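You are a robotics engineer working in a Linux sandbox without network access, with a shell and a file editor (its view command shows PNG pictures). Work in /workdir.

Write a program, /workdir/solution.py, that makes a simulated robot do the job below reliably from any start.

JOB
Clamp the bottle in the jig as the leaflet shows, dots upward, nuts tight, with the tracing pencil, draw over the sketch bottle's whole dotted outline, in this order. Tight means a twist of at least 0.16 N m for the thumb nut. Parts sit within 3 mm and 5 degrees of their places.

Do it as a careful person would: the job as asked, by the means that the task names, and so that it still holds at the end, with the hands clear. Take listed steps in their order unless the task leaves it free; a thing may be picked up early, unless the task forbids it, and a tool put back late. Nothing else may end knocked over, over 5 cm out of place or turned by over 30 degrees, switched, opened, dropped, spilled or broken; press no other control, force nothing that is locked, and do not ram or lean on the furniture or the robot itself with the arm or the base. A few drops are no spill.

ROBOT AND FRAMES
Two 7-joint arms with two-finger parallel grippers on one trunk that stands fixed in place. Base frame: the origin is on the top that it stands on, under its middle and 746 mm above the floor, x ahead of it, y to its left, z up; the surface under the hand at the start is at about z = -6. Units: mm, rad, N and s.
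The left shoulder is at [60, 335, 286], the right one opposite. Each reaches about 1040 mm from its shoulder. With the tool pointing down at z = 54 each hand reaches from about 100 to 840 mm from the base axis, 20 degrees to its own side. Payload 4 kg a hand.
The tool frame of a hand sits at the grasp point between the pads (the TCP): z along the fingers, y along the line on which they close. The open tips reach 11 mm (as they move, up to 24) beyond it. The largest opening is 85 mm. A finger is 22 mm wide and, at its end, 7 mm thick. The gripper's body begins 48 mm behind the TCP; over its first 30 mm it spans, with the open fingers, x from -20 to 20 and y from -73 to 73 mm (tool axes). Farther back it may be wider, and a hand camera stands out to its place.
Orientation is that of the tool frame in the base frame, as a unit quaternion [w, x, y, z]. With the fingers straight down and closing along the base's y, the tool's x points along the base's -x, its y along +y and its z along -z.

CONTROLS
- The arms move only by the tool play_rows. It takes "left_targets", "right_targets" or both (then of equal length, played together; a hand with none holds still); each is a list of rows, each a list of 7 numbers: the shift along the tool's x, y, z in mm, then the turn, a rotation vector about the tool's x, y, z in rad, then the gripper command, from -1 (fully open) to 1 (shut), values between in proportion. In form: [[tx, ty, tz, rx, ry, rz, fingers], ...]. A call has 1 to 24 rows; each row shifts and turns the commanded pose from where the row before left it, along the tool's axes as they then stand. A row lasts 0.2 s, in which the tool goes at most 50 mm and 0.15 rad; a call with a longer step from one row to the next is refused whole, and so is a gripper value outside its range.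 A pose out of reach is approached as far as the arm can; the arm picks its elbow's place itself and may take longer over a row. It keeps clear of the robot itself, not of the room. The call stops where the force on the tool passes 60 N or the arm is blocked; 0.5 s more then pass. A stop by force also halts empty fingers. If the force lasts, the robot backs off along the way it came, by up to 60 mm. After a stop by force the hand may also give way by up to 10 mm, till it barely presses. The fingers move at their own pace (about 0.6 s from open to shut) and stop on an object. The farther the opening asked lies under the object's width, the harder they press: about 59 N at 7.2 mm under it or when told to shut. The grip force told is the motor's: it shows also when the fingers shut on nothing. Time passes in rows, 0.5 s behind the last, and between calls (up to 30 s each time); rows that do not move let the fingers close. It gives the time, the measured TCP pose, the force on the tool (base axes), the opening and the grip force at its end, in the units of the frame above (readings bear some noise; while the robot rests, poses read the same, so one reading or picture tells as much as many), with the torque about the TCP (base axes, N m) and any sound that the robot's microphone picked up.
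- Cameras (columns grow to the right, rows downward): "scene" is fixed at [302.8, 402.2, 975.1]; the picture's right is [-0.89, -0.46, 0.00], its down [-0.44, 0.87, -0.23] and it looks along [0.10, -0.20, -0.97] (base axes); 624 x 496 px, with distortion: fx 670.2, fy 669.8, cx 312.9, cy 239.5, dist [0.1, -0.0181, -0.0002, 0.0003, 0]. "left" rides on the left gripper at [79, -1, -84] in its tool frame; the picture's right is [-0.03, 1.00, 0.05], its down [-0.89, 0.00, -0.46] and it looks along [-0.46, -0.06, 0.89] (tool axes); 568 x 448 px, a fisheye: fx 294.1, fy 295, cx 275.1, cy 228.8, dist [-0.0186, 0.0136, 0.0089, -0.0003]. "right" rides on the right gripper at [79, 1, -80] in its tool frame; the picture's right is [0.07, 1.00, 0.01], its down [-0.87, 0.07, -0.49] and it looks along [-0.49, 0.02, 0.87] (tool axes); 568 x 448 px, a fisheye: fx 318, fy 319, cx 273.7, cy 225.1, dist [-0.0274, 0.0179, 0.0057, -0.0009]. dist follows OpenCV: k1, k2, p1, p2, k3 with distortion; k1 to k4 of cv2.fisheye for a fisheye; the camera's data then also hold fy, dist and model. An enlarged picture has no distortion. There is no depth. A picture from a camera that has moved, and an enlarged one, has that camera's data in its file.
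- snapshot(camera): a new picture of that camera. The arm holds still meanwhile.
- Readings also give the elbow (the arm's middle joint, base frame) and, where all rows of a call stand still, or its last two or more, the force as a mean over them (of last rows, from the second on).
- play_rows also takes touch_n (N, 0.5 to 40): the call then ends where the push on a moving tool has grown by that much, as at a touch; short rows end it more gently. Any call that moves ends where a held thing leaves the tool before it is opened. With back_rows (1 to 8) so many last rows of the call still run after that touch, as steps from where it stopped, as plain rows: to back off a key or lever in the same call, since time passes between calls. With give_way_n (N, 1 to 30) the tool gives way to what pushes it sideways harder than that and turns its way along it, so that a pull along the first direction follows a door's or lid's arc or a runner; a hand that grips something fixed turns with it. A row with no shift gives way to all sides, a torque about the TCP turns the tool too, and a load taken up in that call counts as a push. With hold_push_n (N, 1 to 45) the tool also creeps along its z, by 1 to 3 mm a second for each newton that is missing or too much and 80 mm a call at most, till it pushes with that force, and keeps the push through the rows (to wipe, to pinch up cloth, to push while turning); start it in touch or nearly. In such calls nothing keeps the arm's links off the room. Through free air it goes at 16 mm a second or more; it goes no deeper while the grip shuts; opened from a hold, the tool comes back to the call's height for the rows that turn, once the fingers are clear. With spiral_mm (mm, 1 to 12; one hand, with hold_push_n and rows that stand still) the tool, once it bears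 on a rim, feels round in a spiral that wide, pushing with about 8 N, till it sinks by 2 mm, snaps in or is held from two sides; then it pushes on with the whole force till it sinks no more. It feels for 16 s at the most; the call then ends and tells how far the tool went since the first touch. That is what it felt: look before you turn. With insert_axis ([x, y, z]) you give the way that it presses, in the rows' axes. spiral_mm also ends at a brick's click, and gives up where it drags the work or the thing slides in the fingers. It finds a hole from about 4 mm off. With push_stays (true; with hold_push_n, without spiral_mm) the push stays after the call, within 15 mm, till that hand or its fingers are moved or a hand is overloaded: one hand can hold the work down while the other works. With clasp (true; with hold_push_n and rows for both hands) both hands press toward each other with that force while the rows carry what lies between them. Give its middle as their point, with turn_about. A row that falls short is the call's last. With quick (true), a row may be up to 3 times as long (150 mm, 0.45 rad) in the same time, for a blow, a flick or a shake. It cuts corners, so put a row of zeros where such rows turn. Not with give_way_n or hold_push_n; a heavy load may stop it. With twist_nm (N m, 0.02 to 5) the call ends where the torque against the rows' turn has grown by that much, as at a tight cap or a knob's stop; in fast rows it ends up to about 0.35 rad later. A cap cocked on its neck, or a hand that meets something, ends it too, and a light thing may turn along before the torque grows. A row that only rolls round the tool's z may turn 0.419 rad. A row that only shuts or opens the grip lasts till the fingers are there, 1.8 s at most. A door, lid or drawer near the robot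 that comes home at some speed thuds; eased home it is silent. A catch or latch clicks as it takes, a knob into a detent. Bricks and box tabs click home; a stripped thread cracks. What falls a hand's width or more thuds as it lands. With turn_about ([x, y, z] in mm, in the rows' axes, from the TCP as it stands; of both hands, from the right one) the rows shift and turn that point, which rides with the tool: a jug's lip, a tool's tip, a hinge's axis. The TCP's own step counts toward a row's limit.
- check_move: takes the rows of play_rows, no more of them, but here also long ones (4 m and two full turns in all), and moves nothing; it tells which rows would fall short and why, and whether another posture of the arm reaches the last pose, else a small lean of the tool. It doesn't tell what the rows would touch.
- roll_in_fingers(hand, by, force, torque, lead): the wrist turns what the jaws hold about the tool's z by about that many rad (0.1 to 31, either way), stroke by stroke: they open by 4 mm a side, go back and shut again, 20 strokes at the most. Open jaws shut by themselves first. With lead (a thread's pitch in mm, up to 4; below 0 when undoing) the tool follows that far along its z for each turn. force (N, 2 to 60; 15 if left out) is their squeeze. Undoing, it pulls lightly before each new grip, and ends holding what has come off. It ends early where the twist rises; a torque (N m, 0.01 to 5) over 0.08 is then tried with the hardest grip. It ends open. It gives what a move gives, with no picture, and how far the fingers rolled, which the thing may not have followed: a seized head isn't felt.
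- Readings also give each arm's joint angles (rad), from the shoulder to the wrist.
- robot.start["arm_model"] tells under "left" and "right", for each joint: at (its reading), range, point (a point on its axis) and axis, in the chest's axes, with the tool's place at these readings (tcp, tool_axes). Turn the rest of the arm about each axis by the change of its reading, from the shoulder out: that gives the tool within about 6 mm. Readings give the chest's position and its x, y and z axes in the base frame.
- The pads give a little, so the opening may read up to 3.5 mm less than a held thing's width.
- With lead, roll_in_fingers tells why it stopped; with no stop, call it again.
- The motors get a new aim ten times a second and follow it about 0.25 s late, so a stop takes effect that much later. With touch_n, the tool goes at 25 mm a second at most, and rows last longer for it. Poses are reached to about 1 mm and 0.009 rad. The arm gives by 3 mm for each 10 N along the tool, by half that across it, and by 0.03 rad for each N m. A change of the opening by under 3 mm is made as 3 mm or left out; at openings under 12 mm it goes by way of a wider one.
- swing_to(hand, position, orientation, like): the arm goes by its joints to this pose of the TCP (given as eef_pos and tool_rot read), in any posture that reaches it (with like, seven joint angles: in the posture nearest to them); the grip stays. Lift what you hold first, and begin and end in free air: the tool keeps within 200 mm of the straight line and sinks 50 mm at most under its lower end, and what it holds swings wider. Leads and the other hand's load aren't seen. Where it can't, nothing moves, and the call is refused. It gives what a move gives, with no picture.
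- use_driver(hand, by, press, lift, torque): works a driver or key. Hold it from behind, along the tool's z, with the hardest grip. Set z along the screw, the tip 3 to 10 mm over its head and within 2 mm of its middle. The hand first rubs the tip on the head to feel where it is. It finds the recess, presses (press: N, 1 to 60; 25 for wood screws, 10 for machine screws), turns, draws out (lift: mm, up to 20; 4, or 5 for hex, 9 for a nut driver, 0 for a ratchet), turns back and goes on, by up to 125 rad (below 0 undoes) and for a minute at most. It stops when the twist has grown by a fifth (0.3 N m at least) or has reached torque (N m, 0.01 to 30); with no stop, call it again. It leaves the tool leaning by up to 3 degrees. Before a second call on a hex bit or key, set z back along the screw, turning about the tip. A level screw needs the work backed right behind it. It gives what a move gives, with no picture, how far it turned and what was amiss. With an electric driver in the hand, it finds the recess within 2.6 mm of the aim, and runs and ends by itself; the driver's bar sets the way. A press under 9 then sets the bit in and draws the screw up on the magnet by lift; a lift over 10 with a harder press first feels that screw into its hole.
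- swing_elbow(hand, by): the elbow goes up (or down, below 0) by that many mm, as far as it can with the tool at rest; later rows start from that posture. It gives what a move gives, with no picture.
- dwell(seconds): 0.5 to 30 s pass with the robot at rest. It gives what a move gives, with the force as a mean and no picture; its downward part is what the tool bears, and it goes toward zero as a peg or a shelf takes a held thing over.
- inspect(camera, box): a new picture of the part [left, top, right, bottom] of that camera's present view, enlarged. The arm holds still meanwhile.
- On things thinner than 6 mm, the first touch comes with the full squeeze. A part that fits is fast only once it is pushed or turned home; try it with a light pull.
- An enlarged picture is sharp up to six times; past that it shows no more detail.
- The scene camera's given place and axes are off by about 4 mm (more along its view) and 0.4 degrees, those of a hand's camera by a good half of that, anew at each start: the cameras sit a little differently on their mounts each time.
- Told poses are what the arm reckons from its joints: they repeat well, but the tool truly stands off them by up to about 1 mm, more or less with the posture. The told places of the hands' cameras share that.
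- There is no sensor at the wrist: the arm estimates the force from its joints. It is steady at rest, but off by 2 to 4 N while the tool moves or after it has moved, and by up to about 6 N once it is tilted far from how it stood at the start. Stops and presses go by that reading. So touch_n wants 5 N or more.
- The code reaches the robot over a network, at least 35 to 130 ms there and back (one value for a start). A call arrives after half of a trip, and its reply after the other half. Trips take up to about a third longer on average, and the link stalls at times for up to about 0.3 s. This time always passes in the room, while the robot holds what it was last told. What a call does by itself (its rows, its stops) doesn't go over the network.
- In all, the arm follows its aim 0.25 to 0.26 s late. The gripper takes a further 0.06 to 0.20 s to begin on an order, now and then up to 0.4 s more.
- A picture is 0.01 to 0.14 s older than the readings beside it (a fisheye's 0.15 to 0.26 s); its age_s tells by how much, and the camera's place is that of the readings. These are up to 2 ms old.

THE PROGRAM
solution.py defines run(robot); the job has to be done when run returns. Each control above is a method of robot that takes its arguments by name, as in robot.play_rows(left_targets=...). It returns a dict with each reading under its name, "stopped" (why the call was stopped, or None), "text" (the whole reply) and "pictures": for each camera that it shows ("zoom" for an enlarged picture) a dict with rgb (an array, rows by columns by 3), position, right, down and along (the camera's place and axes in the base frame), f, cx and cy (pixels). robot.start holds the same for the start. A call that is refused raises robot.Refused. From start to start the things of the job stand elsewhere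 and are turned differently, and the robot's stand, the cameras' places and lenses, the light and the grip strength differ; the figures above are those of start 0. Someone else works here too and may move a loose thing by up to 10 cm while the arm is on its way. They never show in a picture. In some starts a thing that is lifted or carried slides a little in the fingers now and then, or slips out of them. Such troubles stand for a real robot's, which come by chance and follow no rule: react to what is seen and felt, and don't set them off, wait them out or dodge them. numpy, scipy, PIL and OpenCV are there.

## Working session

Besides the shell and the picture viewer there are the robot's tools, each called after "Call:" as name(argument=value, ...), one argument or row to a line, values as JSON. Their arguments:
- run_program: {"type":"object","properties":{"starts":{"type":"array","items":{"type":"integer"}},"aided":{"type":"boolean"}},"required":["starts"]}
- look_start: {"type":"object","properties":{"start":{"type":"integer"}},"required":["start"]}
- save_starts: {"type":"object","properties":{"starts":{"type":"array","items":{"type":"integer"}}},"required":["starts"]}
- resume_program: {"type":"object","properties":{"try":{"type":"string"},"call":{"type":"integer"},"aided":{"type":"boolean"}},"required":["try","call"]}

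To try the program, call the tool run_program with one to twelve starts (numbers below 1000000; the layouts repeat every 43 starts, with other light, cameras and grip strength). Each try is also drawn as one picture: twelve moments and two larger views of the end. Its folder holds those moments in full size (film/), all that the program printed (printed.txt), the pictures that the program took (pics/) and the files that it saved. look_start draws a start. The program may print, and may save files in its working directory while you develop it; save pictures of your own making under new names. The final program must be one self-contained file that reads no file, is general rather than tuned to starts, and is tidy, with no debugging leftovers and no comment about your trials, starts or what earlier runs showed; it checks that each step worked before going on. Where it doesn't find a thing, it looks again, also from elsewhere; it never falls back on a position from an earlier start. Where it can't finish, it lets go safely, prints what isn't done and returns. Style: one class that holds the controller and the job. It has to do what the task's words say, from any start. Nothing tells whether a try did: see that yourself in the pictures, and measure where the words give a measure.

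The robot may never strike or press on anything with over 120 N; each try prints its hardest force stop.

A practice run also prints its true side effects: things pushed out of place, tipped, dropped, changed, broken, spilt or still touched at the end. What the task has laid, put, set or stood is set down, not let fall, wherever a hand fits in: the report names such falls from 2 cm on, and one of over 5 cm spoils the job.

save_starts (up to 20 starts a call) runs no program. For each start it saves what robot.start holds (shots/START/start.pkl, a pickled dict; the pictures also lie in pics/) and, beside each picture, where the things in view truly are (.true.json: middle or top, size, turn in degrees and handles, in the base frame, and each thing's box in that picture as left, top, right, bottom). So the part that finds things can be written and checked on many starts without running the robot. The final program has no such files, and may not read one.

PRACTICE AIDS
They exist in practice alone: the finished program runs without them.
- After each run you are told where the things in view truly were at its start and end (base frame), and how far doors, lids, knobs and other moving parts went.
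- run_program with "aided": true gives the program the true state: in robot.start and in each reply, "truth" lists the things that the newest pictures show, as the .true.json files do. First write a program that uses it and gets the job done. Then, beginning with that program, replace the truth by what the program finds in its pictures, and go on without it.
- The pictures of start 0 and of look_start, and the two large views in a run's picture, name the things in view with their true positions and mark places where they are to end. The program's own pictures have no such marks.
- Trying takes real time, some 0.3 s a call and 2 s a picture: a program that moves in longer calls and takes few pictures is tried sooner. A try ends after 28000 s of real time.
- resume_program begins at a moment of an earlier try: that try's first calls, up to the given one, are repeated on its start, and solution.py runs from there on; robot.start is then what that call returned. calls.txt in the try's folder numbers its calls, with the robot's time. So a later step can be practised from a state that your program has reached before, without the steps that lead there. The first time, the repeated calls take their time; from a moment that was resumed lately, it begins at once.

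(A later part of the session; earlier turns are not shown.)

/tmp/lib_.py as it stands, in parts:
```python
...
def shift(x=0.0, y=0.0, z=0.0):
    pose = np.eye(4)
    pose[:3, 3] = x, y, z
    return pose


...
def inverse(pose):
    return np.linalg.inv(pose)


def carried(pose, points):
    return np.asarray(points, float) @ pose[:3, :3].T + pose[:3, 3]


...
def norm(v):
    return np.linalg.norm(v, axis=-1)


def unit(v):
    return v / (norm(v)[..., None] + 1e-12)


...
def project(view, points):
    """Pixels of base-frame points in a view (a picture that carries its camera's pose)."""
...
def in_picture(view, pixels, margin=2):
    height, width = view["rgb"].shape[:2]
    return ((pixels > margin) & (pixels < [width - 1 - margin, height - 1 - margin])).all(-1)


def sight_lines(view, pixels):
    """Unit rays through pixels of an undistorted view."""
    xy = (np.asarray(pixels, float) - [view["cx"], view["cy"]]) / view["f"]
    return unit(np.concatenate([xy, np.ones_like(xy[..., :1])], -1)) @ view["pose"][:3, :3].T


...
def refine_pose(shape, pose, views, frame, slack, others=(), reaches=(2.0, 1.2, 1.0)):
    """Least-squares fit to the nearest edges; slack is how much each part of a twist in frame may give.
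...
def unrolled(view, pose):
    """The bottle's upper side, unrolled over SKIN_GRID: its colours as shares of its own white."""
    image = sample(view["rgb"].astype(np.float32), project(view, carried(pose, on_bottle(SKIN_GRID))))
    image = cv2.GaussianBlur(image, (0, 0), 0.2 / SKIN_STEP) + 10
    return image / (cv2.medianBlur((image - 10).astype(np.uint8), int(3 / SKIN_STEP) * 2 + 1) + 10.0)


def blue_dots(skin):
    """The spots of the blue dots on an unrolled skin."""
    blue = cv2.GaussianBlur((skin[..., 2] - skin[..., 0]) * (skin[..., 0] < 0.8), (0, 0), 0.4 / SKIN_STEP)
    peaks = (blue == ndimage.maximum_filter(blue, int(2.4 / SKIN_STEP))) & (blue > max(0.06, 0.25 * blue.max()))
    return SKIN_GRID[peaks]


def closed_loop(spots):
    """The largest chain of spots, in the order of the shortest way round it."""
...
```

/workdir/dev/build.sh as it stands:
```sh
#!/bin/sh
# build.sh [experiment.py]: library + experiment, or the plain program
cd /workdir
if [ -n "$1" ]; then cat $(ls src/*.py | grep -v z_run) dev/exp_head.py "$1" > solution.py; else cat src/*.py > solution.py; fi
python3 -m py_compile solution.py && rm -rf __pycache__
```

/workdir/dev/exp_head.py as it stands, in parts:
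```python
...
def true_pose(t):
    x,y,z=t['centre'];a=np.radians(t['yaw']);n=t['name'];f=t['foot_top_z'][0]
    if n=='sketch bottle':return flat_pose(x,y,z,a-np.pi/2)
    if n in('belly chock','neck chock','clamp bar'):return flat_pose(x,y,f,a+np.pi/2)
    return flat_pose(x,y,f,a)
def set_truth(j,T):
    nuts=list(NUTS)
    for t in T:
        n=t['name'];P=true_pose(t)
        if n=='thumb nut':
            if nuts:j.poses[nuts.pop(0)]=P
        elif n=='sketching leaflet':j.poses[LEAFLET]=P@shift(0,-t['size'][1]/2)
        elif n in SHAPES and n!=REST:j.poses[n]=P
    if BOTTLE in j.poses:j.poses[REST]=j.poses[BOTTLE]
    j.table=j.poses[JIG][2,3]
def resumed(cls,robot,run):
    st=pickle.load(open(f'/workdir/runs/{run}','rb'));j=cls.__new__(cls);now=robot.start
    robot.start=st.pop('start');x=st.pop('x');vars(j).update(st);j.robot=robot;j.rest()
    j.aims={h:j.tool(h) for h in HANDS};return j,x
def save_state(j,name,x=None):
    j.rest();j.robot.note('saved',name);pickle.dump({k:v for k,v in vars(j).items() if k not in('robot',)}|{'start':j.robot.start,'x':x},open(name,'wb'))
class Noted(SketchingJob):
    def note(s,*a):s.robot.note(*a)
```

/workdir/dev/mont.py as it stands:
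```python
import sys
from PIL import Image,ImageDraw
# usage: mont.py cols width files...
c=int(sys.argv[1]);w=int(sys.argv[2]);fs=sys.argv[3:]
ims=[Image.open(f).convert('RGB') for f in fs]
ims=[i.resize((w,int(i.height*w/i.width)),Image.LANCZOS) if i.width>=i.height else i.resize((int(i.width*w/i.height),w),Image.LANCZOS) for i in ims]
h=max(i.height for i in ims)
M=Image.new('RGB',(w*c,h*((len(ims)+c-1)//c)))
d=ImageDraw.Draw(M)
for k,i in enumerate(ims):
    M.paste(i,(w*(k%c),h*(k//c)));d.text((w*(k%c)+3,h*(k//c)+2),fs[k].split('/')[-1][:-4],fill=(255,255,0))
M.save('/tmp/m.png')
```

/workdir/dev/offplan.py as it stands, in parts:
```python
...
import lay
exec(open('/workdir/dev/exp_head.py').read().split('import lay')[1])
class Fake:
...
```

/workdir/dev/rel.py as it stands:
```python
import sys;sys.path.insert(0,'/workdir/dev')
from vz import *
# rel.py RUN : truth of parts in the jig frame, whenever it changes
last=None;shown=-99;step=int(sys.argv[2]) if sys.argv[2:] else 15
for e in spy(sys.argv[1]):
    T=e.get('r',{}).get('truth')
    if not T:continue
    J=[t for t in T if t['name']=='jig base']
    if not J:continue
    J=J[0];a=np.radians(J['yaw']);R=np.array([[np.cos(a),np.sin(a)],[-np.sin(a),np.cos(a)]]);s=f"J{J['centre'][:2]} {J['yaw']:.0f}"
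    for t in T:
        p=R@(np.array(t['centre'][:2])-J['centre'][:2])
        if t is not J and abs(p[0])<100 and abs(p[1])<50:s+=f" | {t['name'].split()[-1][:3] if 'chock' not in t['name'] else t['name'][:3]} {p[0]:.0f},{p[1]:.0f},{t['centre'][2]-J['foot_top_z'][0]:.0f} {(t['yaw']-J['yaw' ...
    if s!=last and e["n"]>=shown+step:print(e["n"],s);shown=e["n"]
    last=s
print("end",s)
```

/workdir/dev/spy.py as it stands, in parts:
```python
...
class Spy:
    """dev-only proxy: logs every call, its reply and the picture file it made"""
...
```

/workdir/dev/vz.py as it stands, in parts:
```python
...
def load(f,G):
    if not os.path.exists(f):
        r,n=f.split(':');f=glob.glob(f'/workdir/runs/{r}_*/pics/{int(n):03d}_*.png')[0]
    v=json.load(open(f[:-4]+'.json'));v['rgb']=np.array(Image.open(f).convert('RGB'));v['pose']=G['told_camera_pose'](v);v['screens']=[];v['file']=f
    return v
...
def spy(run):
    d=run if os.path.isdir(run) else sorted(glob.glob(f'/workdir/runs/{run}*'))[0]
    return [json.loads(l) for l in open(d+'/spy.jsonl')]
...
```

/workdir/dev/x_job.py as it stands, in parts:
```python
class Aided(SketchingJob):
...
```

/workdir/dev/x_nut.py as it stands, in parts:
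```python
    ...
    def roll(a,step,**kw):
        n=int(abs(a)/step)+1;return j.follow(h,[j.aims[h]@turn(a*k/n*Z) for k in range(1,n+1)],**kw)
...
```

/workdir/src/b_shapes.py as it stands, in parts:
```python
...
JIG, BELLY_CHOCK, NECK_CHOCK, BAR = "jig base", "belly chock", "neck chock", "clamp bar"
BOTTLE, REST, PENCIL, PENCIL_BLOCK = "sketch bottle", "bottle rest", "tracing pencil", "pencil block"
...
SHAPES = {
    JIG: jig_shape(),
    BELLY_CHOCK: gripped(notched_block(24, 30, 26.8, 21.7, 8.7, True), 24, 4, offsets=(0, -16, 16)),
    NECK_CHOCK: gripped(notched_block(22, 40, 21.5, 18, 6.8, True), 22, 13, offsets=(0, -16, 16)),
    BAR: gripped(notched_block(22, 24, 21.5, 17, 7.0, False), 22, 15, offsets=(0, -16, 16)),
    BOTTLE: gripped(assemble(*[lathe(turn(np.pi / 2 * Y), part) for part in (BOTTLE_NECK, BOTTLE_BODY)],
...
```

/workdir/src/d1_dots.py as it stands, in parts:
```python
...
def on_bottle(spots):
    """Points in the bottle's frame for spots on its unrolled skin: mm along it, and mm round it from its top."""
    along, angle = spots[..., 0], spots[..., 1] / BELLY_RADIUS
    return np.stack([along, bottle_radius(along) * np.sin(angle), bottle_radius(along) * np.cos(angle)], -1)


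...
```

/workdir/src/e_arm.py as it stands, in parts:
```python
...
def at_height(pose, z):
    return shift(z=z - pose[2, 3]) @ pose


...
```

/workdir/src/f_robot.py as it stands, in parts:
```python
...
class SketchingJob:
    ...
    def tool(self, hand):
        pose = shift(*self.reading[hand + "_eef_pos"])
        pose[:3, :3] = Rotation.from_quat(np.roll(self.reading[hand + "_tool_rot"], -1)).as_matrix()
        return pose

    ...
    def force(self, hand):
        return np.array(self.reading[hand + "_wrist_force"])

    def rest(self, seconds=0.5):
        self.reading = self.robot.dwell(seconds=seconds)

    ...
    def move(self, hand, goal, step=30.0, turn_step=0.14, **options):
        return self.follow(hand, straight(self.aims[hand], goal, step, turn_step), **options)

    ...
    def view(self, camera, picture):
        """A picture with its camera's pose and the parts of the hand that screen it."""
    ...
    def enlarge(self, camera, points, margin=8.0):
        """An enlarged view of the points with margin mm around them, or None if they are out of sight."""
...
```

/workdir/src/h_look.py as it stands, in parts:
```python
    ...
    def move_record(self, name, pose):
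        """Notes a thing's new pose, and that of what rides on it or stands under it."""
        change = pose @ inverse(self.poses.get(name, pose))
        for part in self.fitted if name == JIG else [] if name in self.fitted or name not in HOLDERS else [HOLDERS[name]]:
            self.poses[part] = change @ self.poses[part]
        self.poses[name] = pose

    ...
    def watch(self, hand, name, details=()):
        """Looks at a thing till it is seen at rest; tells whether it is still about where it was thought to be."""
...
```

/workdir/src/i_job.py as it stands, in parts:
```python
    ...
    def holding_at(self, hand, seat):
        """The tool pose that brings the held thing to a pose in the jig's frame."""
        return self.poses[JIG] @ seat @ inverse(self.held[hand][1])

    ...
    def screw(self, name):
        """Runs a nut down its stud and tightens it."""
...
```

```bash
cd /workdir/dev && for r in 3 8 9 21; do echo == $r; python3 show.py 027_start$r -n | grep -v -E "# (sight|  closer|in hand|plan|left|at|saved|idle)" | cut -c1-260 | sed 's/  */ /g'; done
```

```text
== 3
264 # screw left 8.769782729791142 9 5 [92.61 53.99 45.98]
273 # nut 0.9780220859555365 [-65. 37. 90.18]
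340 # hold [-2.1 -1.5 18.2] [ 0.31 0.1 -0.73]
 [-0.04 0.11 0.05 0.13 0.04 0.1 0.13 0.03 0.14 0.16 0.07 0.14]]
441 # twists [ 0.17 0.06 -0.08 -0.11 0.01 0.08 -0.09 0.1 -0. -0.06 -0.16 0. 0.18 0. 0.1 -0.06 0.03 0.03 0.02 0.12 -0.05 0.05 0.05 0.01 0.12 -0.09 0.05 -0.12 0.01 0.03 0.01 0.21 0.07
 -0.09 -0.05 -0.14 0.2 -0.05 0.13 0.1 -0.03 -0.1 -0.08 0.03 0.02 -0.14 0.01 0. -0.01 -0. 0.04 -0.08 0.09 -0.15 -0.12 0.1 0.03 0.01 0.07 0.05 0.15 -0.05 -0.02 0.02 0.26 0.01
 0.01 0.27 0.58 0.15 0.71]
451 # nut 0.9655549340358245 [-65. 37. 85.68]
451 # tight 0.4290218387742579 1.3830175209489965
451 # screw left 9.110698403433613 9 5 [96.75 50.18 46.59]
459 # nut 0.9300421776703205 [-65.03 -37. 91.32]
542 # hold [ 0. -2.7 14.7] [0.12 0.18 0.04]
 [-0.04 -0.02 0.08 -0.03 0.04 0.05 0.06 0.11 0.03 -0.05 0.04 0.02]]
612 # twists [ 0.14 0.06 0.09 0.16 0. -0.08 0.05 -0.12 -0.1 -0. 0.07 -0.05 0.12 0.05 0.05 -0.05 -0.07 0.05 -0.15 -0.19 0.02 0.01 -0.06 -0.02 0.07 0. -0.08 0.09 0.04 0.1 0.01 -0.08 -0.04
 -0.05 0.09 -0.02 0.05 0. -0.11 0.06 0.16 -0.14 0.28 0.37 0.09 0.68]
622 # nut 0.9454235233792608 [-65. -37.01 85.37]
622 # tight 0.3549839822187346 1.0672245331776509
647 # 1.5 pics/703_zoom.png
687 # 3 pics/744_zoom.png
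718 # 5 pics/775_zoom.png
752 # end pics/810_zoom.png
== 8
176 # search clamp bar 2
335 # screw right 9.75 9 5 [ 91.39 -53.99 45.98]
343 # nut 0.9418834679357289 [-65. 37.01 90.89]
412 # hold [-0.6 1.9 8.1] [ 0.52 -1.33 -0.12]
 [-0.22 -0.07 -0.13 -0.08 -0.09 -0.01 -0.02 -0.11 -0.18 -0.08 -0.11 -0.06]]
482 # twists [ 0.18 -0.01 0.05 -0.04 0.01 -0.23 -0.06 0.05 0.08 -0.08 0.08 0.01 0.22 0.01 0.08 0.03 -0.04 -0.04 -0.04 0.03 0.08 0.13 0.16 0.04 0.24 0.08 0.13 0.01 -0.03 0.02 0.02 0.11 0.06
 0.04 0.04 -0.01 0.21 0.07 0.02 0.15 0.11 0.15 0.08 0.11 0.66 0.6 ]
493 # nut 0.8224847894609247 [-65.02 36.98 84.72]
493 # tight 0.3598348136723044 0.4214656038504927
493 # screw right 9.75 9 5 [ 91.39 -53.99 45.98]
501 # nut 0.9514363164681081 [-64.99 -37.01 90.74]
582 # hold [-0.7 4.2 8.1] [ 0.68 -2.3 -0.74]
 [-0.08 0. -0.09 0.05 -0.05 -0.15 -0.1 -0.1 -0.07 -0.08 -0.05 -0.07]]
653 # twists [ 0.02 -0.05 -0.03 -0.21 -0.13 -0.02 -0.12 -0.05 -0.02 -0.08 -0.04 0.01 -0.02 -0.15 -0.1 -0.24 -0.2 -0.01 0.02 0.05 0.01 0.08 0.09 0.02 -0.03 -0.04 0.02 0.01 0.05 0.17 0.1 -0.08 -0.04
 0.01 -0.05 -0.03 -0. -0.1 0.08 -0.09 -0.05 -0.01 -0.08 0.27 0.37 0.24 0.28]
665 # nut 0.8635316416981402 [-65.02 -37.02 85.29]
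665 # tight 0.29025862068965513 0.9917014495352419
692 # 1.5 pics/749_zoom.png
729 # search sketch bottle 2
730 # 3 pics/788_zoom.png
761 # search sketch bottle 2
762 # 5 pics/820_zoom.png
799 # end pics/857_zoom.png
== 9
285 # screw right 6.126172031272862 9 5 [99.92 45.85 46.32]
292 # nut 0.9498055803721988 [-65. 36.99 90.47]
378 # hold [ 2.5 1.3 15.2] [ 0.46 0.39 -1.35]
 [ 0.16 0.03 0.08 0.21 0.11 0.13 0.06 0.1 0.07 0.18 0.19 0.17]]
446 # twists [-0.07 0.04 -0.04 -0.14 -0.11 -0.19 0.01 0.01 0.03 -0.04 -0.11 -0.08 -0.1 0.02 0.05 0.01 0.08 0.07 0. -0.04 0.06 0.08 -0.02 -0.04 -0.01 0.15 0.13 -0.06 0.03 0.11 0.12 0.12 0.16
 -0.11 -0.06 -0.1 -0.1 0.06 -0.02 -0.02 0.21 0.36 0.26 0.47]
457 # nut 0.8057988525713489 [-64.99 37.02 86.88]
457 # tight 0.3235318140869507 2.581303948785717
457 # screw right 9.749999999999996 9 5 [99.92 45.85 46.32]
465 # nut 0.2602704916773233 [-65.02 -37. 91.45]
465 # TROUBLE the second thumb nut isn't seen on its stud
== 21
286 # screw right 7.770961951473623 9 5 [ 96.75 -50.18 46.59]
301 # nut 0.9013817240932411 [-64.99 36.98 91.71]
371 # hold [-0.7 1.6 18.4] [ 0. 0.01 -0.94]
 [ 0.1 0.13 0.08 -0.02 0.08 0. 0.26 0.06 0.11 0.11 0.06 0.04]]
441 # twists [-0.12 -0.14 0.07 -0.12 -0.03 -0. -0.26 -0.05 0.05 -0.04 -0.12 0.22 0.08 -0.12 -0.12 0.1 0.01 -0.01 -0.25 0.09 0.05 -0.05 -0.12 -0.07 -0.02 -0.03 0.01 0.16 0.04 -0.14 -0.1 0.1 -0.29
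 -0.11 0.03 0.06 0.08 -0.11 -0.11 -0.08 0. -0.03 0.1 0.38 0.2 0.59]
451 # nut 0.9431651908924884 [-65.01 37. 85.96]
451 # tight 0.31573550025561103 1.660800319428148
451 # screw right 7.6519180945181375 9 5 [ 92.61 -53.99 45.98]
459 # nut 0.8714222049455271 [-65. -37.02 90.96]
534 # hold [-1.7 1.8 18.9] [ 0.52 0.33 -1.22]
 [ 0.18 0.2 0.25 0.05 0.07 0.15 -0.04 0.3 -0.01 0.1 0. 0.01]]
614 # twists [ 0.09 -0.2 -0.18 0.07 0.2 -0.11 -0.01 -0.15 0.27 0.06 0.15 -0.07 -0.28 0.05 -0.06 -0.1 -0.05 0.06 0.14 -0.15 0.07 0. -0.06 0.02 0.1 0.05 -0.15 -0.08 -0.02 0.04 -0.03 -0.06 -0.
 -0.11 0.19 0.03 0.04 -0.3 -0. 0.19 0.06 0.04 0.03 -0.03 -0.04 -0.11 0.25 0.24 -0.08 0.07 0.24 0.53 0.45]
624 # nut 0.8545032100528642 [-65.02 -37.02 85.72]
624 # tight 0.3226488112318098 1.421357282515686
655 # 1.5 pics/713_zoom.png
689 # 3 pics/747_zoom.png
717 # 5 pics/776_zoom.png
748 # end pics/808_zoom.png
```

```bash
cd /workdir/dev && python3 mont.py 3 480 $(for r in 3 8 21; do for t in 3 5 end; do echo ../runs/027_start$r/skin_$t.png; done; done)
```

```text
(no output)
```

View /tmp/m.png

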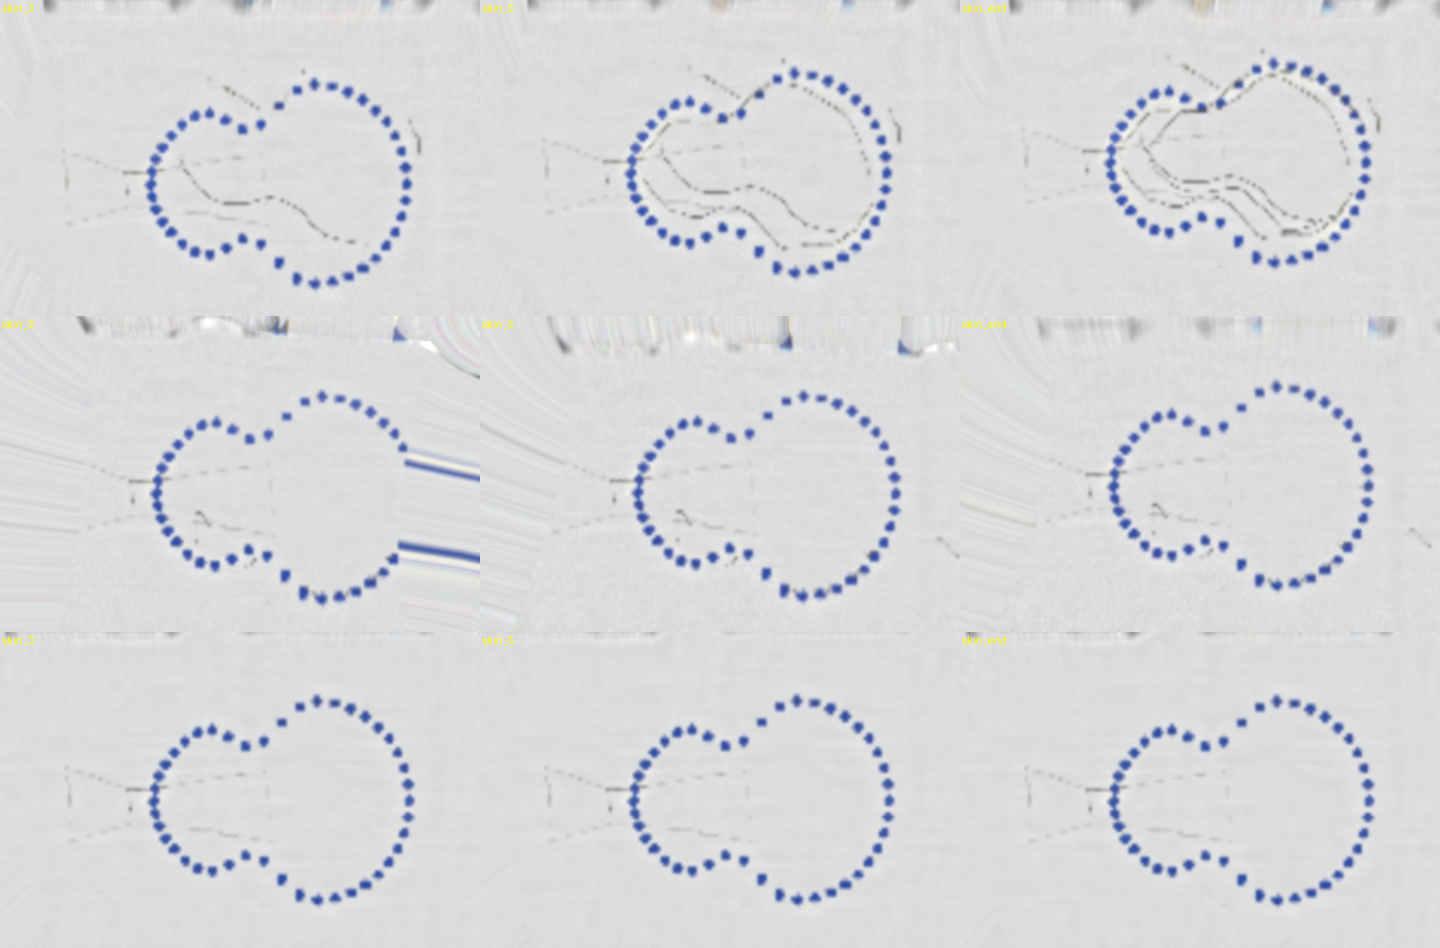

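```bash
cd /workdir/dev && python3 show.py 027_start3 625 760 -n | grep -v "sight sk" | sed 's/  */ /g' | awk '!/# at/ || NR%2==0' | cut -c1-150; python3 show.py 027_start8 666 730 -n | sed 's/  */ /g' | cut -c1-150;  python3 show.py 027_start21 625 760 -n | grep -v "sight sk"| sed 's/  */ /g' | awk '!/# at/ || NR%6==0' | cut -c1-150
```

```text
627 # sight tracing pencil 0.86 [-0.54 -0.28 0.56] [-0. 0. 0.]
629 # sight tracing pencil 0.85 [1.24 1.41 1.13] [0. 0. 0.]
631 # sight tracing pencil 0.92 [-0.08 -0.1 -0.11] [0. 0. 0.]
640 # saved pencil.pkl
647 # 1.5 pics/703_zoom.png
648 # in hand tracing pencil [0.68, 0.38] [-0.04 -0.46 -0.39] [-0.17 1.53 0.09]
666 # at [48.35 19.6 ] off [0.3 0.63] r 1.04 [-0. 1.5 0.3]
668 # at [27.65 14.65] off [ 2.17 -0.48] r 1.31 [3.19 0. 1.82]
670 # at [ 9.65 12.1 ] off [2.99 0.65] r 1.58 [1.78 1.3 2.21]
672 # at [ 6.5 -2.6] off [-0.05 4.62] r 2.09 [0.17 4.6 4.1 ]
674 # at [ 20.45 -10.55] off [ 0.25 -0.4 ] r 0.38 [-1.11 -3.5 1.79]
676 # at [ 42.2 -17.3] off [ 0.13 -0.57] r 0.08 [-0.99 -1.5 -1.11]
678 # at [56.15 -4.25] off [-0.7 -1.71] r 0.49 [ 0.49 -3.3 1.3 ]
687 # 3 pics/744_zoom.png
688 # in hand tracing pencil [0.66, 0.62] [ 0.37 -0.33 -0.1 ] [ 0.25 0.41 -0.09]
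696 # at [54.8 14.95] off [-0.25 0.94] r 0.59 [ 0.19 -0. 1.7 ]
698 # at [38.6 25.45] off [ 2.24 -0.93] r 1.27 [1.89 0.59 1.61]
700 # at [17.3 19.45] off [ 3.08 -1.37] r 1.12 [ 4.86 -0.22 5.73]
702 # at [5.6 7.75] off [0.24 2.98] r 1.25 [3.19 1.79 2.02]
704 # at [11.75 -6.8 ] off [-5.01 7.53] r 1.31 [-6.41 7.32 4.76]
706 # at [ 31.55 -10.55] off [-3.15 1.38] r 0.42 [-3.14 -0.69 4.98]
708 # at [50.9 -9.65] off [-2.11 -1.82] r 0.08 [-1.92 -3.79 1.59]
710 # at [57.05 6.85] off [ 0.32 -1.82] r 0.57 [-1.43 -2.6 3.09]
718 # 5 pics/775_zoom.png
719 # in hand tracing pencil [0.6, 0.59] [ 0.15 0.02 -0.08] [ 0.01 0.32 -0. ]
731 # at [48.35 20.05] off [1.84 0.45] r 0.52 [1.19 0.99 1.91]
733 # at [27.65 15.25] off [2.54 1.59] r 1.00 [2.49 0.99 1.82]
735 # at [ 9.5 12.7] off [2.63 1.49] r 0.82 [2.2 1.29 1.22]
737 # at [ 6.35 -2. ] off [1.1 7.07] r 1.58 [1.18 3.79 5.11]
739 # at [20.45 -9.95] off [-2.61 0.23] r 0.38 [-3.76 -2.38 6.87]
741 # at [ 42.05 -16.7 ] off [-2.43 -2.33] r 0.48 [-2.74 -3.29 3.08]
743 # at [56.15 -3.65] off [-1.48 -5.61] r 0.02 [-4.44 -4.48 3.37]
752 # end pics/810_zoom.png
753 # in hand tracing pencil [0.65, 0.62] [ 0.11 -0.06 0.01] [ 0.04 -0.05 -0.01]
670 # sight tracing pencil 0.6 [ 0.44 -0.72 1.52] [0. 0. 0.]
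672 # sight tracing pencil 0.55 [0.82 0.09 0.39] [-0. -0. 0.]
685 # saved pencil.pkl
689 # sight sketch bottle 0.97 [ 1.05 -0.47 0.3 ] [-0. 0. -0.02]
691 # sight sketch bottle 0.98 [-0.02 -0.01 -0.04] [-0. 0. -0.01]
692 # 1.5 pics/749_zoom.png
693 # in hand tracing pencil [0.73, 0.74] [-0.26 -0.56 -0. ] [0.12 1.31 0. ]
707 # at [55.25 12.1 ] off [0.44 0.34] r 0.27 [-0.43 -0.41 1.9 ]
708 # at [48.8 19.45] off [-0.51 0.06] r 0.12 [1.15 0.82 2.4 ]
709 # at [39.05 22.6 ] off [ 0.61 -0.07] r 0.27 [-0.57 -0.27 0.8 ]
710 # at [28.1 14.5] off [ 0.45 -0.02] r -0.00 [0.52 0.91 0.7 ]
711 # at [17.75 16.6 ] off [-0.17 0.34] r 0.04 [-0.67 -1.33 0.4 ]
712 # at [10.1 11.95] off [0.03 0.07] r 0.02 [-0.13 0.29 0.4 ]
713 # at [6.2 4.9] off [-0.49 1.01] r -0.22 [0.75 1.68 1.2 ]
714 # at [ 6.95 -2.6 ] off [-0.68 1.33] r 0.58 [-0.91 3.27 1.9 ]
715 # at [12.2 -9.65] off [-1.5 1.9] r 1.20 [-3.7 1.71 6.9 ]
716 # at [ 20.9 -10.55] off [-0.85 0.7 ] r 1.76 [-3.04 0. 5.1 ]
717 # at [ 31.85 -13.4 ] off [-2.21 3.53] r 2.01 [-3.03 3.04 10.6 ]
718 # at [ 42.5 -17.3] off [-4.24 3.96] r 3.48 [-5.07 0.4 15.3 ]
719 # at [ 51.35 -12.5 ] off [-2.74 0.68] r 2.46 [-4.39 -0.46 8.8 ]
720 # at [56.6 -4.25] off [-0.33 -0.05] r -0.21 [-2.15 -1.22 0.6 ]
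721 # at [57.5 4. ] off [-0.11 0.1 ] r -0.34 [-2.72 -1.35 0.7 ]
726 # sight sketch bottle 0.17 [ 2.02 11.4 -3.62] [-0. 0. -1.93]
729 # search sketch bottle 2
730 # 3 pics/788_zoom.png
632 # sight tracing pencil 0.74 [-0.89 -0.14 1.36] [-0. 0. -0.]
634 # sight tracing pencil 0.71 [ 0.16 0.4 -0.71] [ 0. 0. -0.]
648 # saved pencil.pkl
655 # 1.5 pics/713_zoom.png
656 # in hand tracing pencil [0.58, 0.79] [-2.41 0.09 5.56] [ 0.34 3.75 -0.03]
667 # at [55.25 -7.55] off [-0.02 0.55] r -0.32 [ 1.06 -1.92 -1.1 ]
673 # at [ 6.35 -0.35] off [-0.98 0.19] r -0.25 [ 0.59 -2.4 -1.1 ]
679 # at [51.35 17.2 ] off [-0.04 0.4 ] r 0.49 [-0.71 -2.19 -1.3 ]
689 # 3 pics/747_zoom.png
690 # in hand tracing pencil [0.82, 0.74] [-0.27 -0. -0.01] [-0.01 -0.24 0. ]
696 # at [48.8 19.15] off [-0.89 0.35] r -0.56 [ 0.43 -2.56 -1.3 ]
702 # at [ 6.95 -2.9 ] off [-0.11 0.41] r -0.71 [ 0.07 -1.39 -1.6 ]
708 # at [56.6 -4.55] off [-0.16 0.54] r -0.17 [-0.37 -2.09 -1.1 ]
717 # 5 pics/776_zoom.png
718 # in hand tracing pencil [0.82, 0.76] [ 0.02 -0. 0. ] [ 0.01 0.03 -0. ]
728 # at [39.05 22.3 ] off [-0.55 0.26] r -1.08 [-0.04 -3.35 -1.3 ]
734 # at [12.35 -9.95] off [ 0.36 -0.34] r -2.32 [-0.68 -1.78 -0.5 ]
740 # at [57.5 3.77] off [0.34 0.08] r -1.45 [ 0.39 -2.34 -1.5 ]
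748 # end pics/808_zoom.png
749 # in hand tracing pencil [0.85, 0.76] [ 0.83 -0.08 -0.03] [-0.21 -0.94 0.02]
```

```bash
cd /workdir/dev && python3 mont.py 3 480 ../runs/027_start3/pics/704_zoom.png ../runs/027_start8/pics/750_zoom.png ../runs/027_start21/pics/714_zoom.png ../runs/027_start3/pics/810_zoom.png ../runs/027_start8/pics/789_zoom.png ../runs/027_start21/pics/712_zoom.png
```

```text
(no output)
```

View /tmp/m.png

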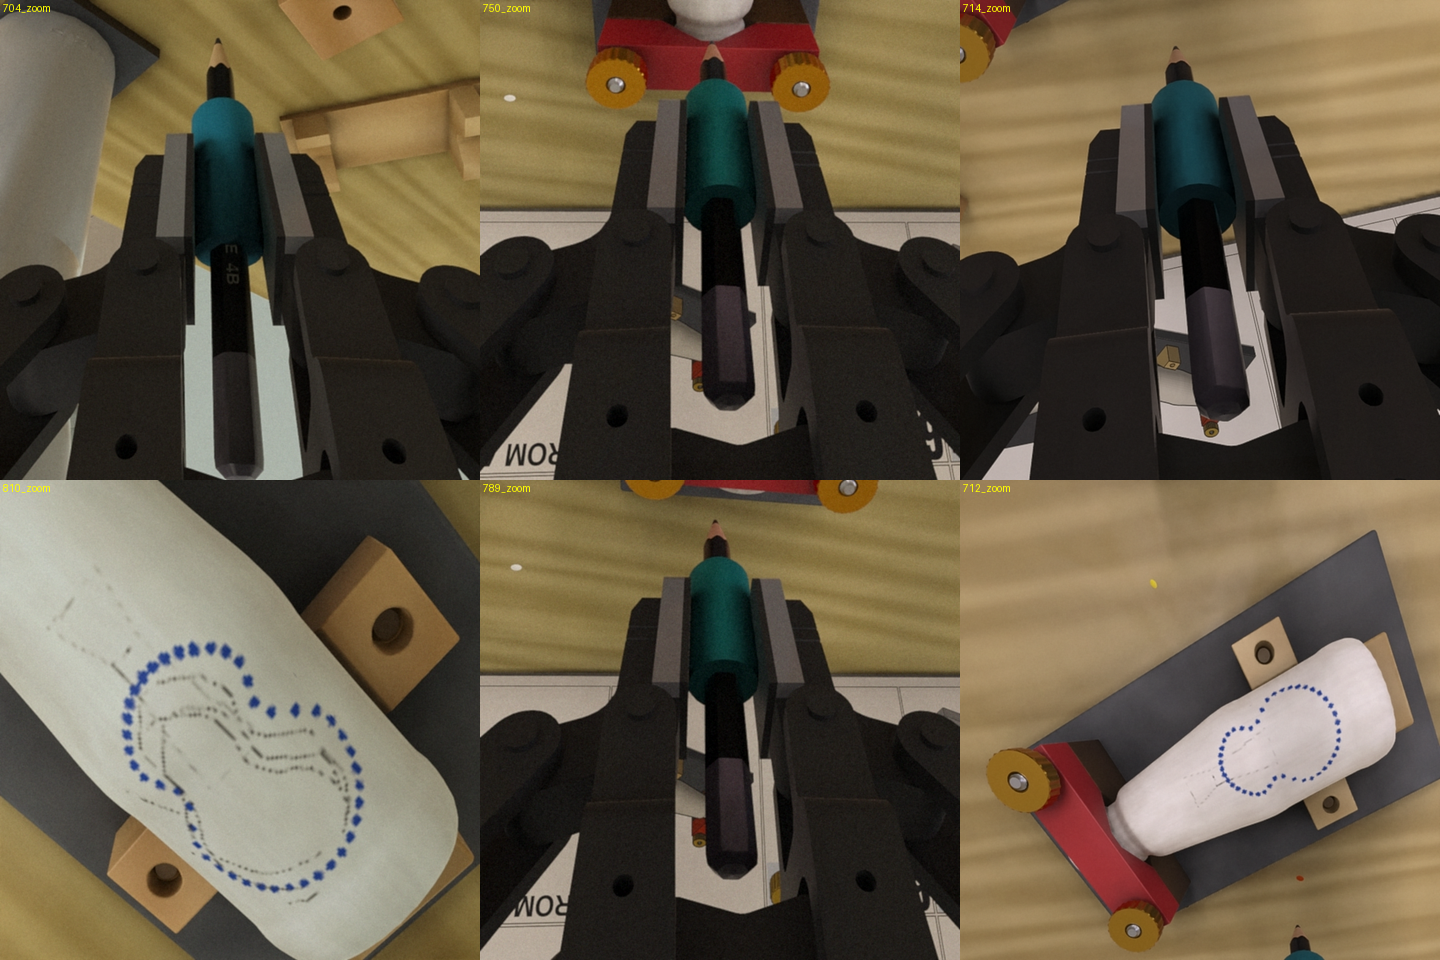

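```bash
cd /workdir/dev && cat > roll.py <<'E'
from offplan import *
# roll.py RUN : bottle's roll (deg) and x in jig, in each zoom picture that shows the dots
run=sys.argv[1];d=glob.glob(f'/workdir/runs/{run}')[0];st=pickle.load(open(glob.glob(d+'/*.pkl')[0],'rb'));L=spy(run);out=[];last=-9
for k,e in enumerate(L):
    r=e.get('r',{})
    if e.get('call')!='inspect' or e['n']<last+4 or e['kw']['camera']=='scene':continue
    T={t['name']:t for t in r['truth']}
    if BOTTLE not in T:continue
    h=e['kw']['camera'];v=load(d+'/'+r['file'],G);v['pose']=v['pose']@inverse(st['arms'][h]['mount'])@st['mounts'][h];P=true_pose(T[BOTTLE])
    if not in_picture(v,project(v,carried(P,[(0,0,26),(60,0,26)]))).all():continue
    P,s=refine_pose(SHAPES[BOTTLE],P,[v],P,[1,1,.5,0,0,.02])
    try:q=closed_loop(blue_dots(unrolled(v,P)))
    except Exception:continue
    if len(q)<43:continue
    last=e['n'];x=(inverse(true_pose(T[JIG]))@P)[0,3] if JIG in T else 99
    out.append(f"{e['n']}({L[k+1].get('note','')[6:11]}) {np.degrees(q[:,1].mean()/26):.1f}/{x if abs(x)<20 else 99:.1f}")
print(run,' '.join(out))
E
for r in 3 8 9 21; do python3 roll.py 027_start$r; done; python3 roll.py 026_start0;  python3 roll.py 026_start3; python3 rel.py 027_start8 45 | cut -c1-200 | tail -12
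```

```text
027_start3 98(sketc) 0.3/99.0 134(sketc) 0.5/-0.6 151(jig b) 1.6/-1.2 190(jig b) 1.3/1.6 242(jig b) 1.1/1.0 448(jig b) 5.2/0.2 456(jig b) 5.5/-0.9 619(jig b) 5.1/0.6 644(sketc) 5.5/0.6 684(sketc) 11.6/-2.0 715(sketc) 6.9/1.1 749(sketc) 2.0/1.3
027_start8 111(sketc) 0.2/99.0 126(d ske) 0.4/-0.3 151(sketc) 0.2/-0.7 266(jig b) 1.2/1.6 316(jig b) 2.7/1.9 689(sketc) 5.4/1.3 758(sketc) 6.4/-2.7 762(/820_) 6.4/-3.6 796(sketc) 5.6/-2.5
027_start9 102(sketc) 0.1/99.0 116(jig b) 0.4/-1.6 122(d ske) -0.5/-0.2 130(sketc) 0.8/-0.3 154(d cla) -0.3/-0.7 255(jig b) 1.6/2.6 454(jig b) 5.3/2.0 462(jig b) 5.3/2.3
027_start21 116(sketc) -0.0/99.0 137(d ske) -0.1/-1.3 154(sketc) 0.0/1.1 267(jig b) 1.1/0.7 298(jig b) 1.0/2.0 448(jig b) 5.4/1.5 456(jig b) 5.3/1.3 652(sketc) 5.2/1.0 686(sketc) 5.2/0.9 714(sketc) 5.1/0.7 745(sketc) 5.1/0.8
026_start0 95(sketc) 0.2/99.0 112(d ske) -0.3/-0.2 137(sketc) -0.3/-0.8 161(d cla) -1.4/-1.2 258(jig b) -0.1/2.2
026_start3 97(sketc) 0.2/99.0 124(sketc) 0.0/-0.3 201(jig b) 0.2/1.5 242(jig b) 0.0/0.6
271 J[379.0, -274.0] -133 | bel 45,-1,35 0 | nec -64,0,40 0 | bot 1,-0,59 90 t90 | bar -66,0,72 0 | nut -65,36,171 346
321 J[378.0, -273.0] -133 | bel 45,1,35 0 | nec -64,0,40 0 | bot 1,1,59 90 t90 | bar -65,1,72 0 | nut -65,37,97 346 | nut -64,-35,169 0 t1
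367 J[378.0, -275.0] -134 | bel 44,1,35 1 | nec -65,-0,40 1 | bot 0,0,59 91 t90 | bar -66,-1,72 1 | nut -66,37,95 157 | nut -65,-38,97 1
412 J[378.0, -275.0] -133 | bel 44,-0,35 0 | nec -65,1,40 0 | bot 1,1,59 90 t90 | bar -66,0,72 0 | nut -65,38,91 220 | nut -66,-37,97 0
457 J[378.0, -275.0] -133 | bel 45,1,35 0 | nec -64,0,40 0 | bot 1,1,59 90 t90 | bar -66,0,72 0 | nut -65,38,91 82 | nut -64,-37,97 0
521 J[378.0, -275.0] -134 | bel 45,-0,35 0 | nec -65,-0,40 0 | bot 0,0,59 90 t90 | bar -65,-0,72 0 | nut -65,37,91 318 | nut -65,-38,97 0
566 J[378.0, -275.0] -134 | bel 45,-0,35 0 | nec -65,-0,40 0 | bot 0,0,59 90 t90 | bar -65,-0,72 0 | nut -64,36,91 317 | nut -64,-37,92 149
612 J[378.0, -276.0] -133 | bel 44,-0,35 0 | nec -65,1,40 0 | bot 0,0,59 90 t90 | bar -66,0,72 0 | nut -65,38,91 317 | nut -66,-37,91 164
683 J[377.0, -275.0] -134 | bel 44,1,35 0 | nec -65,-0,40 0 | bot -1,1,59 90 t90 | bar -66,0,72 0 | nut -65,37,91 318 | nut -65,-36,91 325 | pen -39,43,210 124 t90
732 J[338.0, -290.0] -136 | bel 44,-1,35 0 | nec -65,0,40 359 | bot -1,-0,59 89 t90 | bar -66,1,72 0 | nut -65,38,91 317 | nut -66,-37,91 325 | pen 70,14,163 178 t89
777 J[348.0, -248.0] -144 | bel 44,-1,35 0 t1 | nec -64,-0,40 0 | bot -4,-1,59 88 t89 | bar -65,0,72 0 | nut -65,37,91 317 | nut -65,-37,91 325 | pen 56,2,140 173 t90
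end J[343.0, -254.0] -143 | bel 44,0,35 0 | nec -65,0,40 0 | bot -4,0,59 89 t90 | bar -66,-0,72 0 | nut -66,37,91 318 | nut -65,-37,91 325 | pen -43,32,169 261 t90
```

```bash
cd /workdir
cat >> src/d1_dots.py <<'E'


def lead_tip(view, along):
    """The pixel of the dark point that lies farthest in a direction, before the white bottle."""
    image = cv2.GaussianBlur(view["rgb"].astype(np.float32), (0, 0), 1.5)
    share = (image / np.percentile(image, 70, axis=(0, 1))).max(-1)
    labels, count = ndimage.label(share < 0.5)
    rim = np.concatenate([labels[0], labels[:, 0], labels[:, -1], [0]])
    blobs = [np.argwhere(labels == label)[:, ::-1] for label in np.setdiff1d(np.arange(count + 1), rim)]
    pixels = np.vstack([np.zeros((0, 2)), *[blob for blob in blobs if len(blob) > 60]])
    return pixels[pixels @ along > (pixels @ along).max() - 6].mean(0) if len(pixels) else None
E
python3 - <<'E'
s=open('/workdir/dev/exp_head.py').read()
s+='''class Aided(Noted):
    def search(s,name):
        s.rest(2);s.robot.snapshot(camera='scene');T=list(s.robot.truth);s.robot.snapshot(camera=s.busy);T+=s.robot.truth
        c=[true_pose(t) for t in T if t['name'] in name];s.note('search',name,len(c))
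        s.move_record(name,min(c,key=lambda P:norm(P[:3,3]-s.poses[name][:3,3])))
'''
s=s.replace("    j.table=j.poses[JIG][2,3]","    if PENCIL in j.poses:j.poses.setdefault(PENCIL_BLOCK,j.poses[PENCIL]@shift(z=-12))\n    j.table=j.poses[JIG][2,3]")
open('/workdir/dev/exp_head.py','w').write(s)
E
cat > dev/x_draw.py <<'E'
def look(j,h,seat,tag):
    j.move(h,at_height(j.aims[h],j.holding_at(h,at_height(seat,122))[2,3]),15)
    j.move(h,j.holding_at(h,at_height(seat,122))@shift(x=-65));j.watch(h,BOTTLE)
    v=j.enlarge(h,carried(j.poses[BOTTLE],on_bottle(np.array([[0,-26.],[0,26],[62,-26],[62,26]]))),5)
    sk=unrolled(v,j.poses[BOTTLE]);cv2.imwrite(f'skin_{tag}.png',(sk[...,::-1]*220).clip(0,255).astype(np.uint8));j.note(tag,v['file'])
    return closed_loop(blue_dots(sk))
def run(robot):
    robot=Spy(robot);j,(h,seat)=resumed(Aided,robot,'027_start21/pencil.pkl');N=robot.note
    d=look(j,h,seat,0);B=j.poses[BOTTLE];d=np.roll(d,-d[:,0].argmax(),0);d=(d+np.roll(d,-1,0))/2
    base=j.holding_at(h,seat);tip=j.held[h][1][:3,3];N('tool x in bottle',base[:3,0]@B[:3,:3])
    at=lambda p:shift(*(p-carried(base,tip)))@base
    eye=j.mounts[h][:3,3];ray=base[:3,:3]@unit(tip-eye)
    j.move(h,at(carried(B,[38,0,56])),20);j.move(h,at(carried(B,[38,0,26])-14*ray),10);j.rest(1)
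    v=j.enlarge(h,carried(j.tool(h),tip),11);u=project(v,carried(j.tool(h),[tip-5*Z,tip]));px=lead_tip(v,unit(u[1]-u[0]))
    r=sight_lines(v,px)@v['tool'][:3,:3];new=eye+r*(tip[2]-eye[2])/r[2];N('tip',v['file'],px,u[1],tip,new);tip=new;ray=base[:3,:3]@r
    for k in range(0,44,2):
        p=on_bottle(d[k]);n=unit(p*[0,1,1])@B[:3,:3].T;p=carried(B,p);way=ray if k==0 else -n
        j.move(h,at(p-8*way),10);j.move(h,at(p-4*way),2);F=[];R=[]
        for s in np.arange(-3.2,8,.4):
            j.move(h,at(p+s*way),pressing=True);F.append(j.force(h)@n);q=carried(j.tool(h),tip);R.append((q-p-s*way)@n)
            if len(F)>3 and F[-1]-np.mean(F[:3])>2.8:break
        e=carried(inverse(B),q)
        N('probe',d[k].round(1),'r %.2f'%((q-p)@n),'off',(np.array([e[0],26*np.arctan2(e[1],e[2])])-d[k]).round(1),'F',' '.join('%.1f'%f for f in F),'| R',' '.join('%.1f'%f for f in R))
        if k==0:tip=eye+r*(norm(tip-eye)+(q-p)@n/(-ray@n));N('tip',tip)
        j.move(h,at(p-8*way),4)
    look(j,h,seat,1);save_state(j,'tip.pkl',(h,seat,tip))
E
dev/build.sh dev/x_draw.py
```

```text
(no output)
```

Call:
resume_program(
  try="027_start21",
  call=648,
  aided=true,
)

```text
start 21: the program ran to its end; ended at 1276 s after 343 calls; force stops 0; side effects: none; picture: runs/028_start21/film.png
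truly, at the start (base frame, mm): jig base middle [206.0, -18.0, 45.0], turned 108.0 degrees; belly chock middle [193.0, 328.0, 10.0], turned -90.0 degrees; neck chock middle [281.0, 175.0, 15.0], turned -89.0 degrees; sketch bottle middle [227.0, -328.0, 34.0], turned -115.0 degrees; clamp bar middle [331.0, -53.0, 7.0], turned -8.0 degrees; thumb nut middle [392.0, 115.0, 2.0], turned -33.0 degrees; thumb nut middle [390.0, -86.0, 2.0], turned -116.0 degrees; tracing pencil middle [392.0, -170.0, 63.0], turned 174.0 degrees; sketching leaflet middle [563.0, 39.0, 129.0], turned -84.0 degrees; pencil block middle [392.0, -170.0, 18.0], turned -64.0 degrees; acrylic tub middle [687.0, -446.0, 32.0], turned -129.0 degrees; bottle rest middle [236.0, -332.0, 12.0], turned 155.0 degrees
truly, at the end (base frame, mm): jig base middle [206.0, -18.0, 45.0], turned 108.0 degrees; belly chock middle [193.0, 24.0, 30.0], turned 108.0 degrees; neck chock middle [226.0, -80.0, 35.0], turned 108.0 degrees; sketch bottle middle [207.0, -20.0, 54.0], turned -162.0 degrees; clamp bar middle [226.0, -80.0, 67.0], turned 108.0 degrees; thumb nut middle [191.0, -91.0, 86.0], turned 150.0 degrees; thumb nut middle [262.0, -68.0, 86.0], turned 134.0 degrees; tracing pencil middle [261.0, 9.0, 172.0], turned 123.0 degrees; pencil block middle [392.0, -170.0, 18.0], turned -64.0 degrees; sketching leaflet middle [563.0, 39.0, 129.0], turned -84.0 degrees; bottle rest middle [236.0, -332.0, 12.0], turned 155.0 degrees
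```

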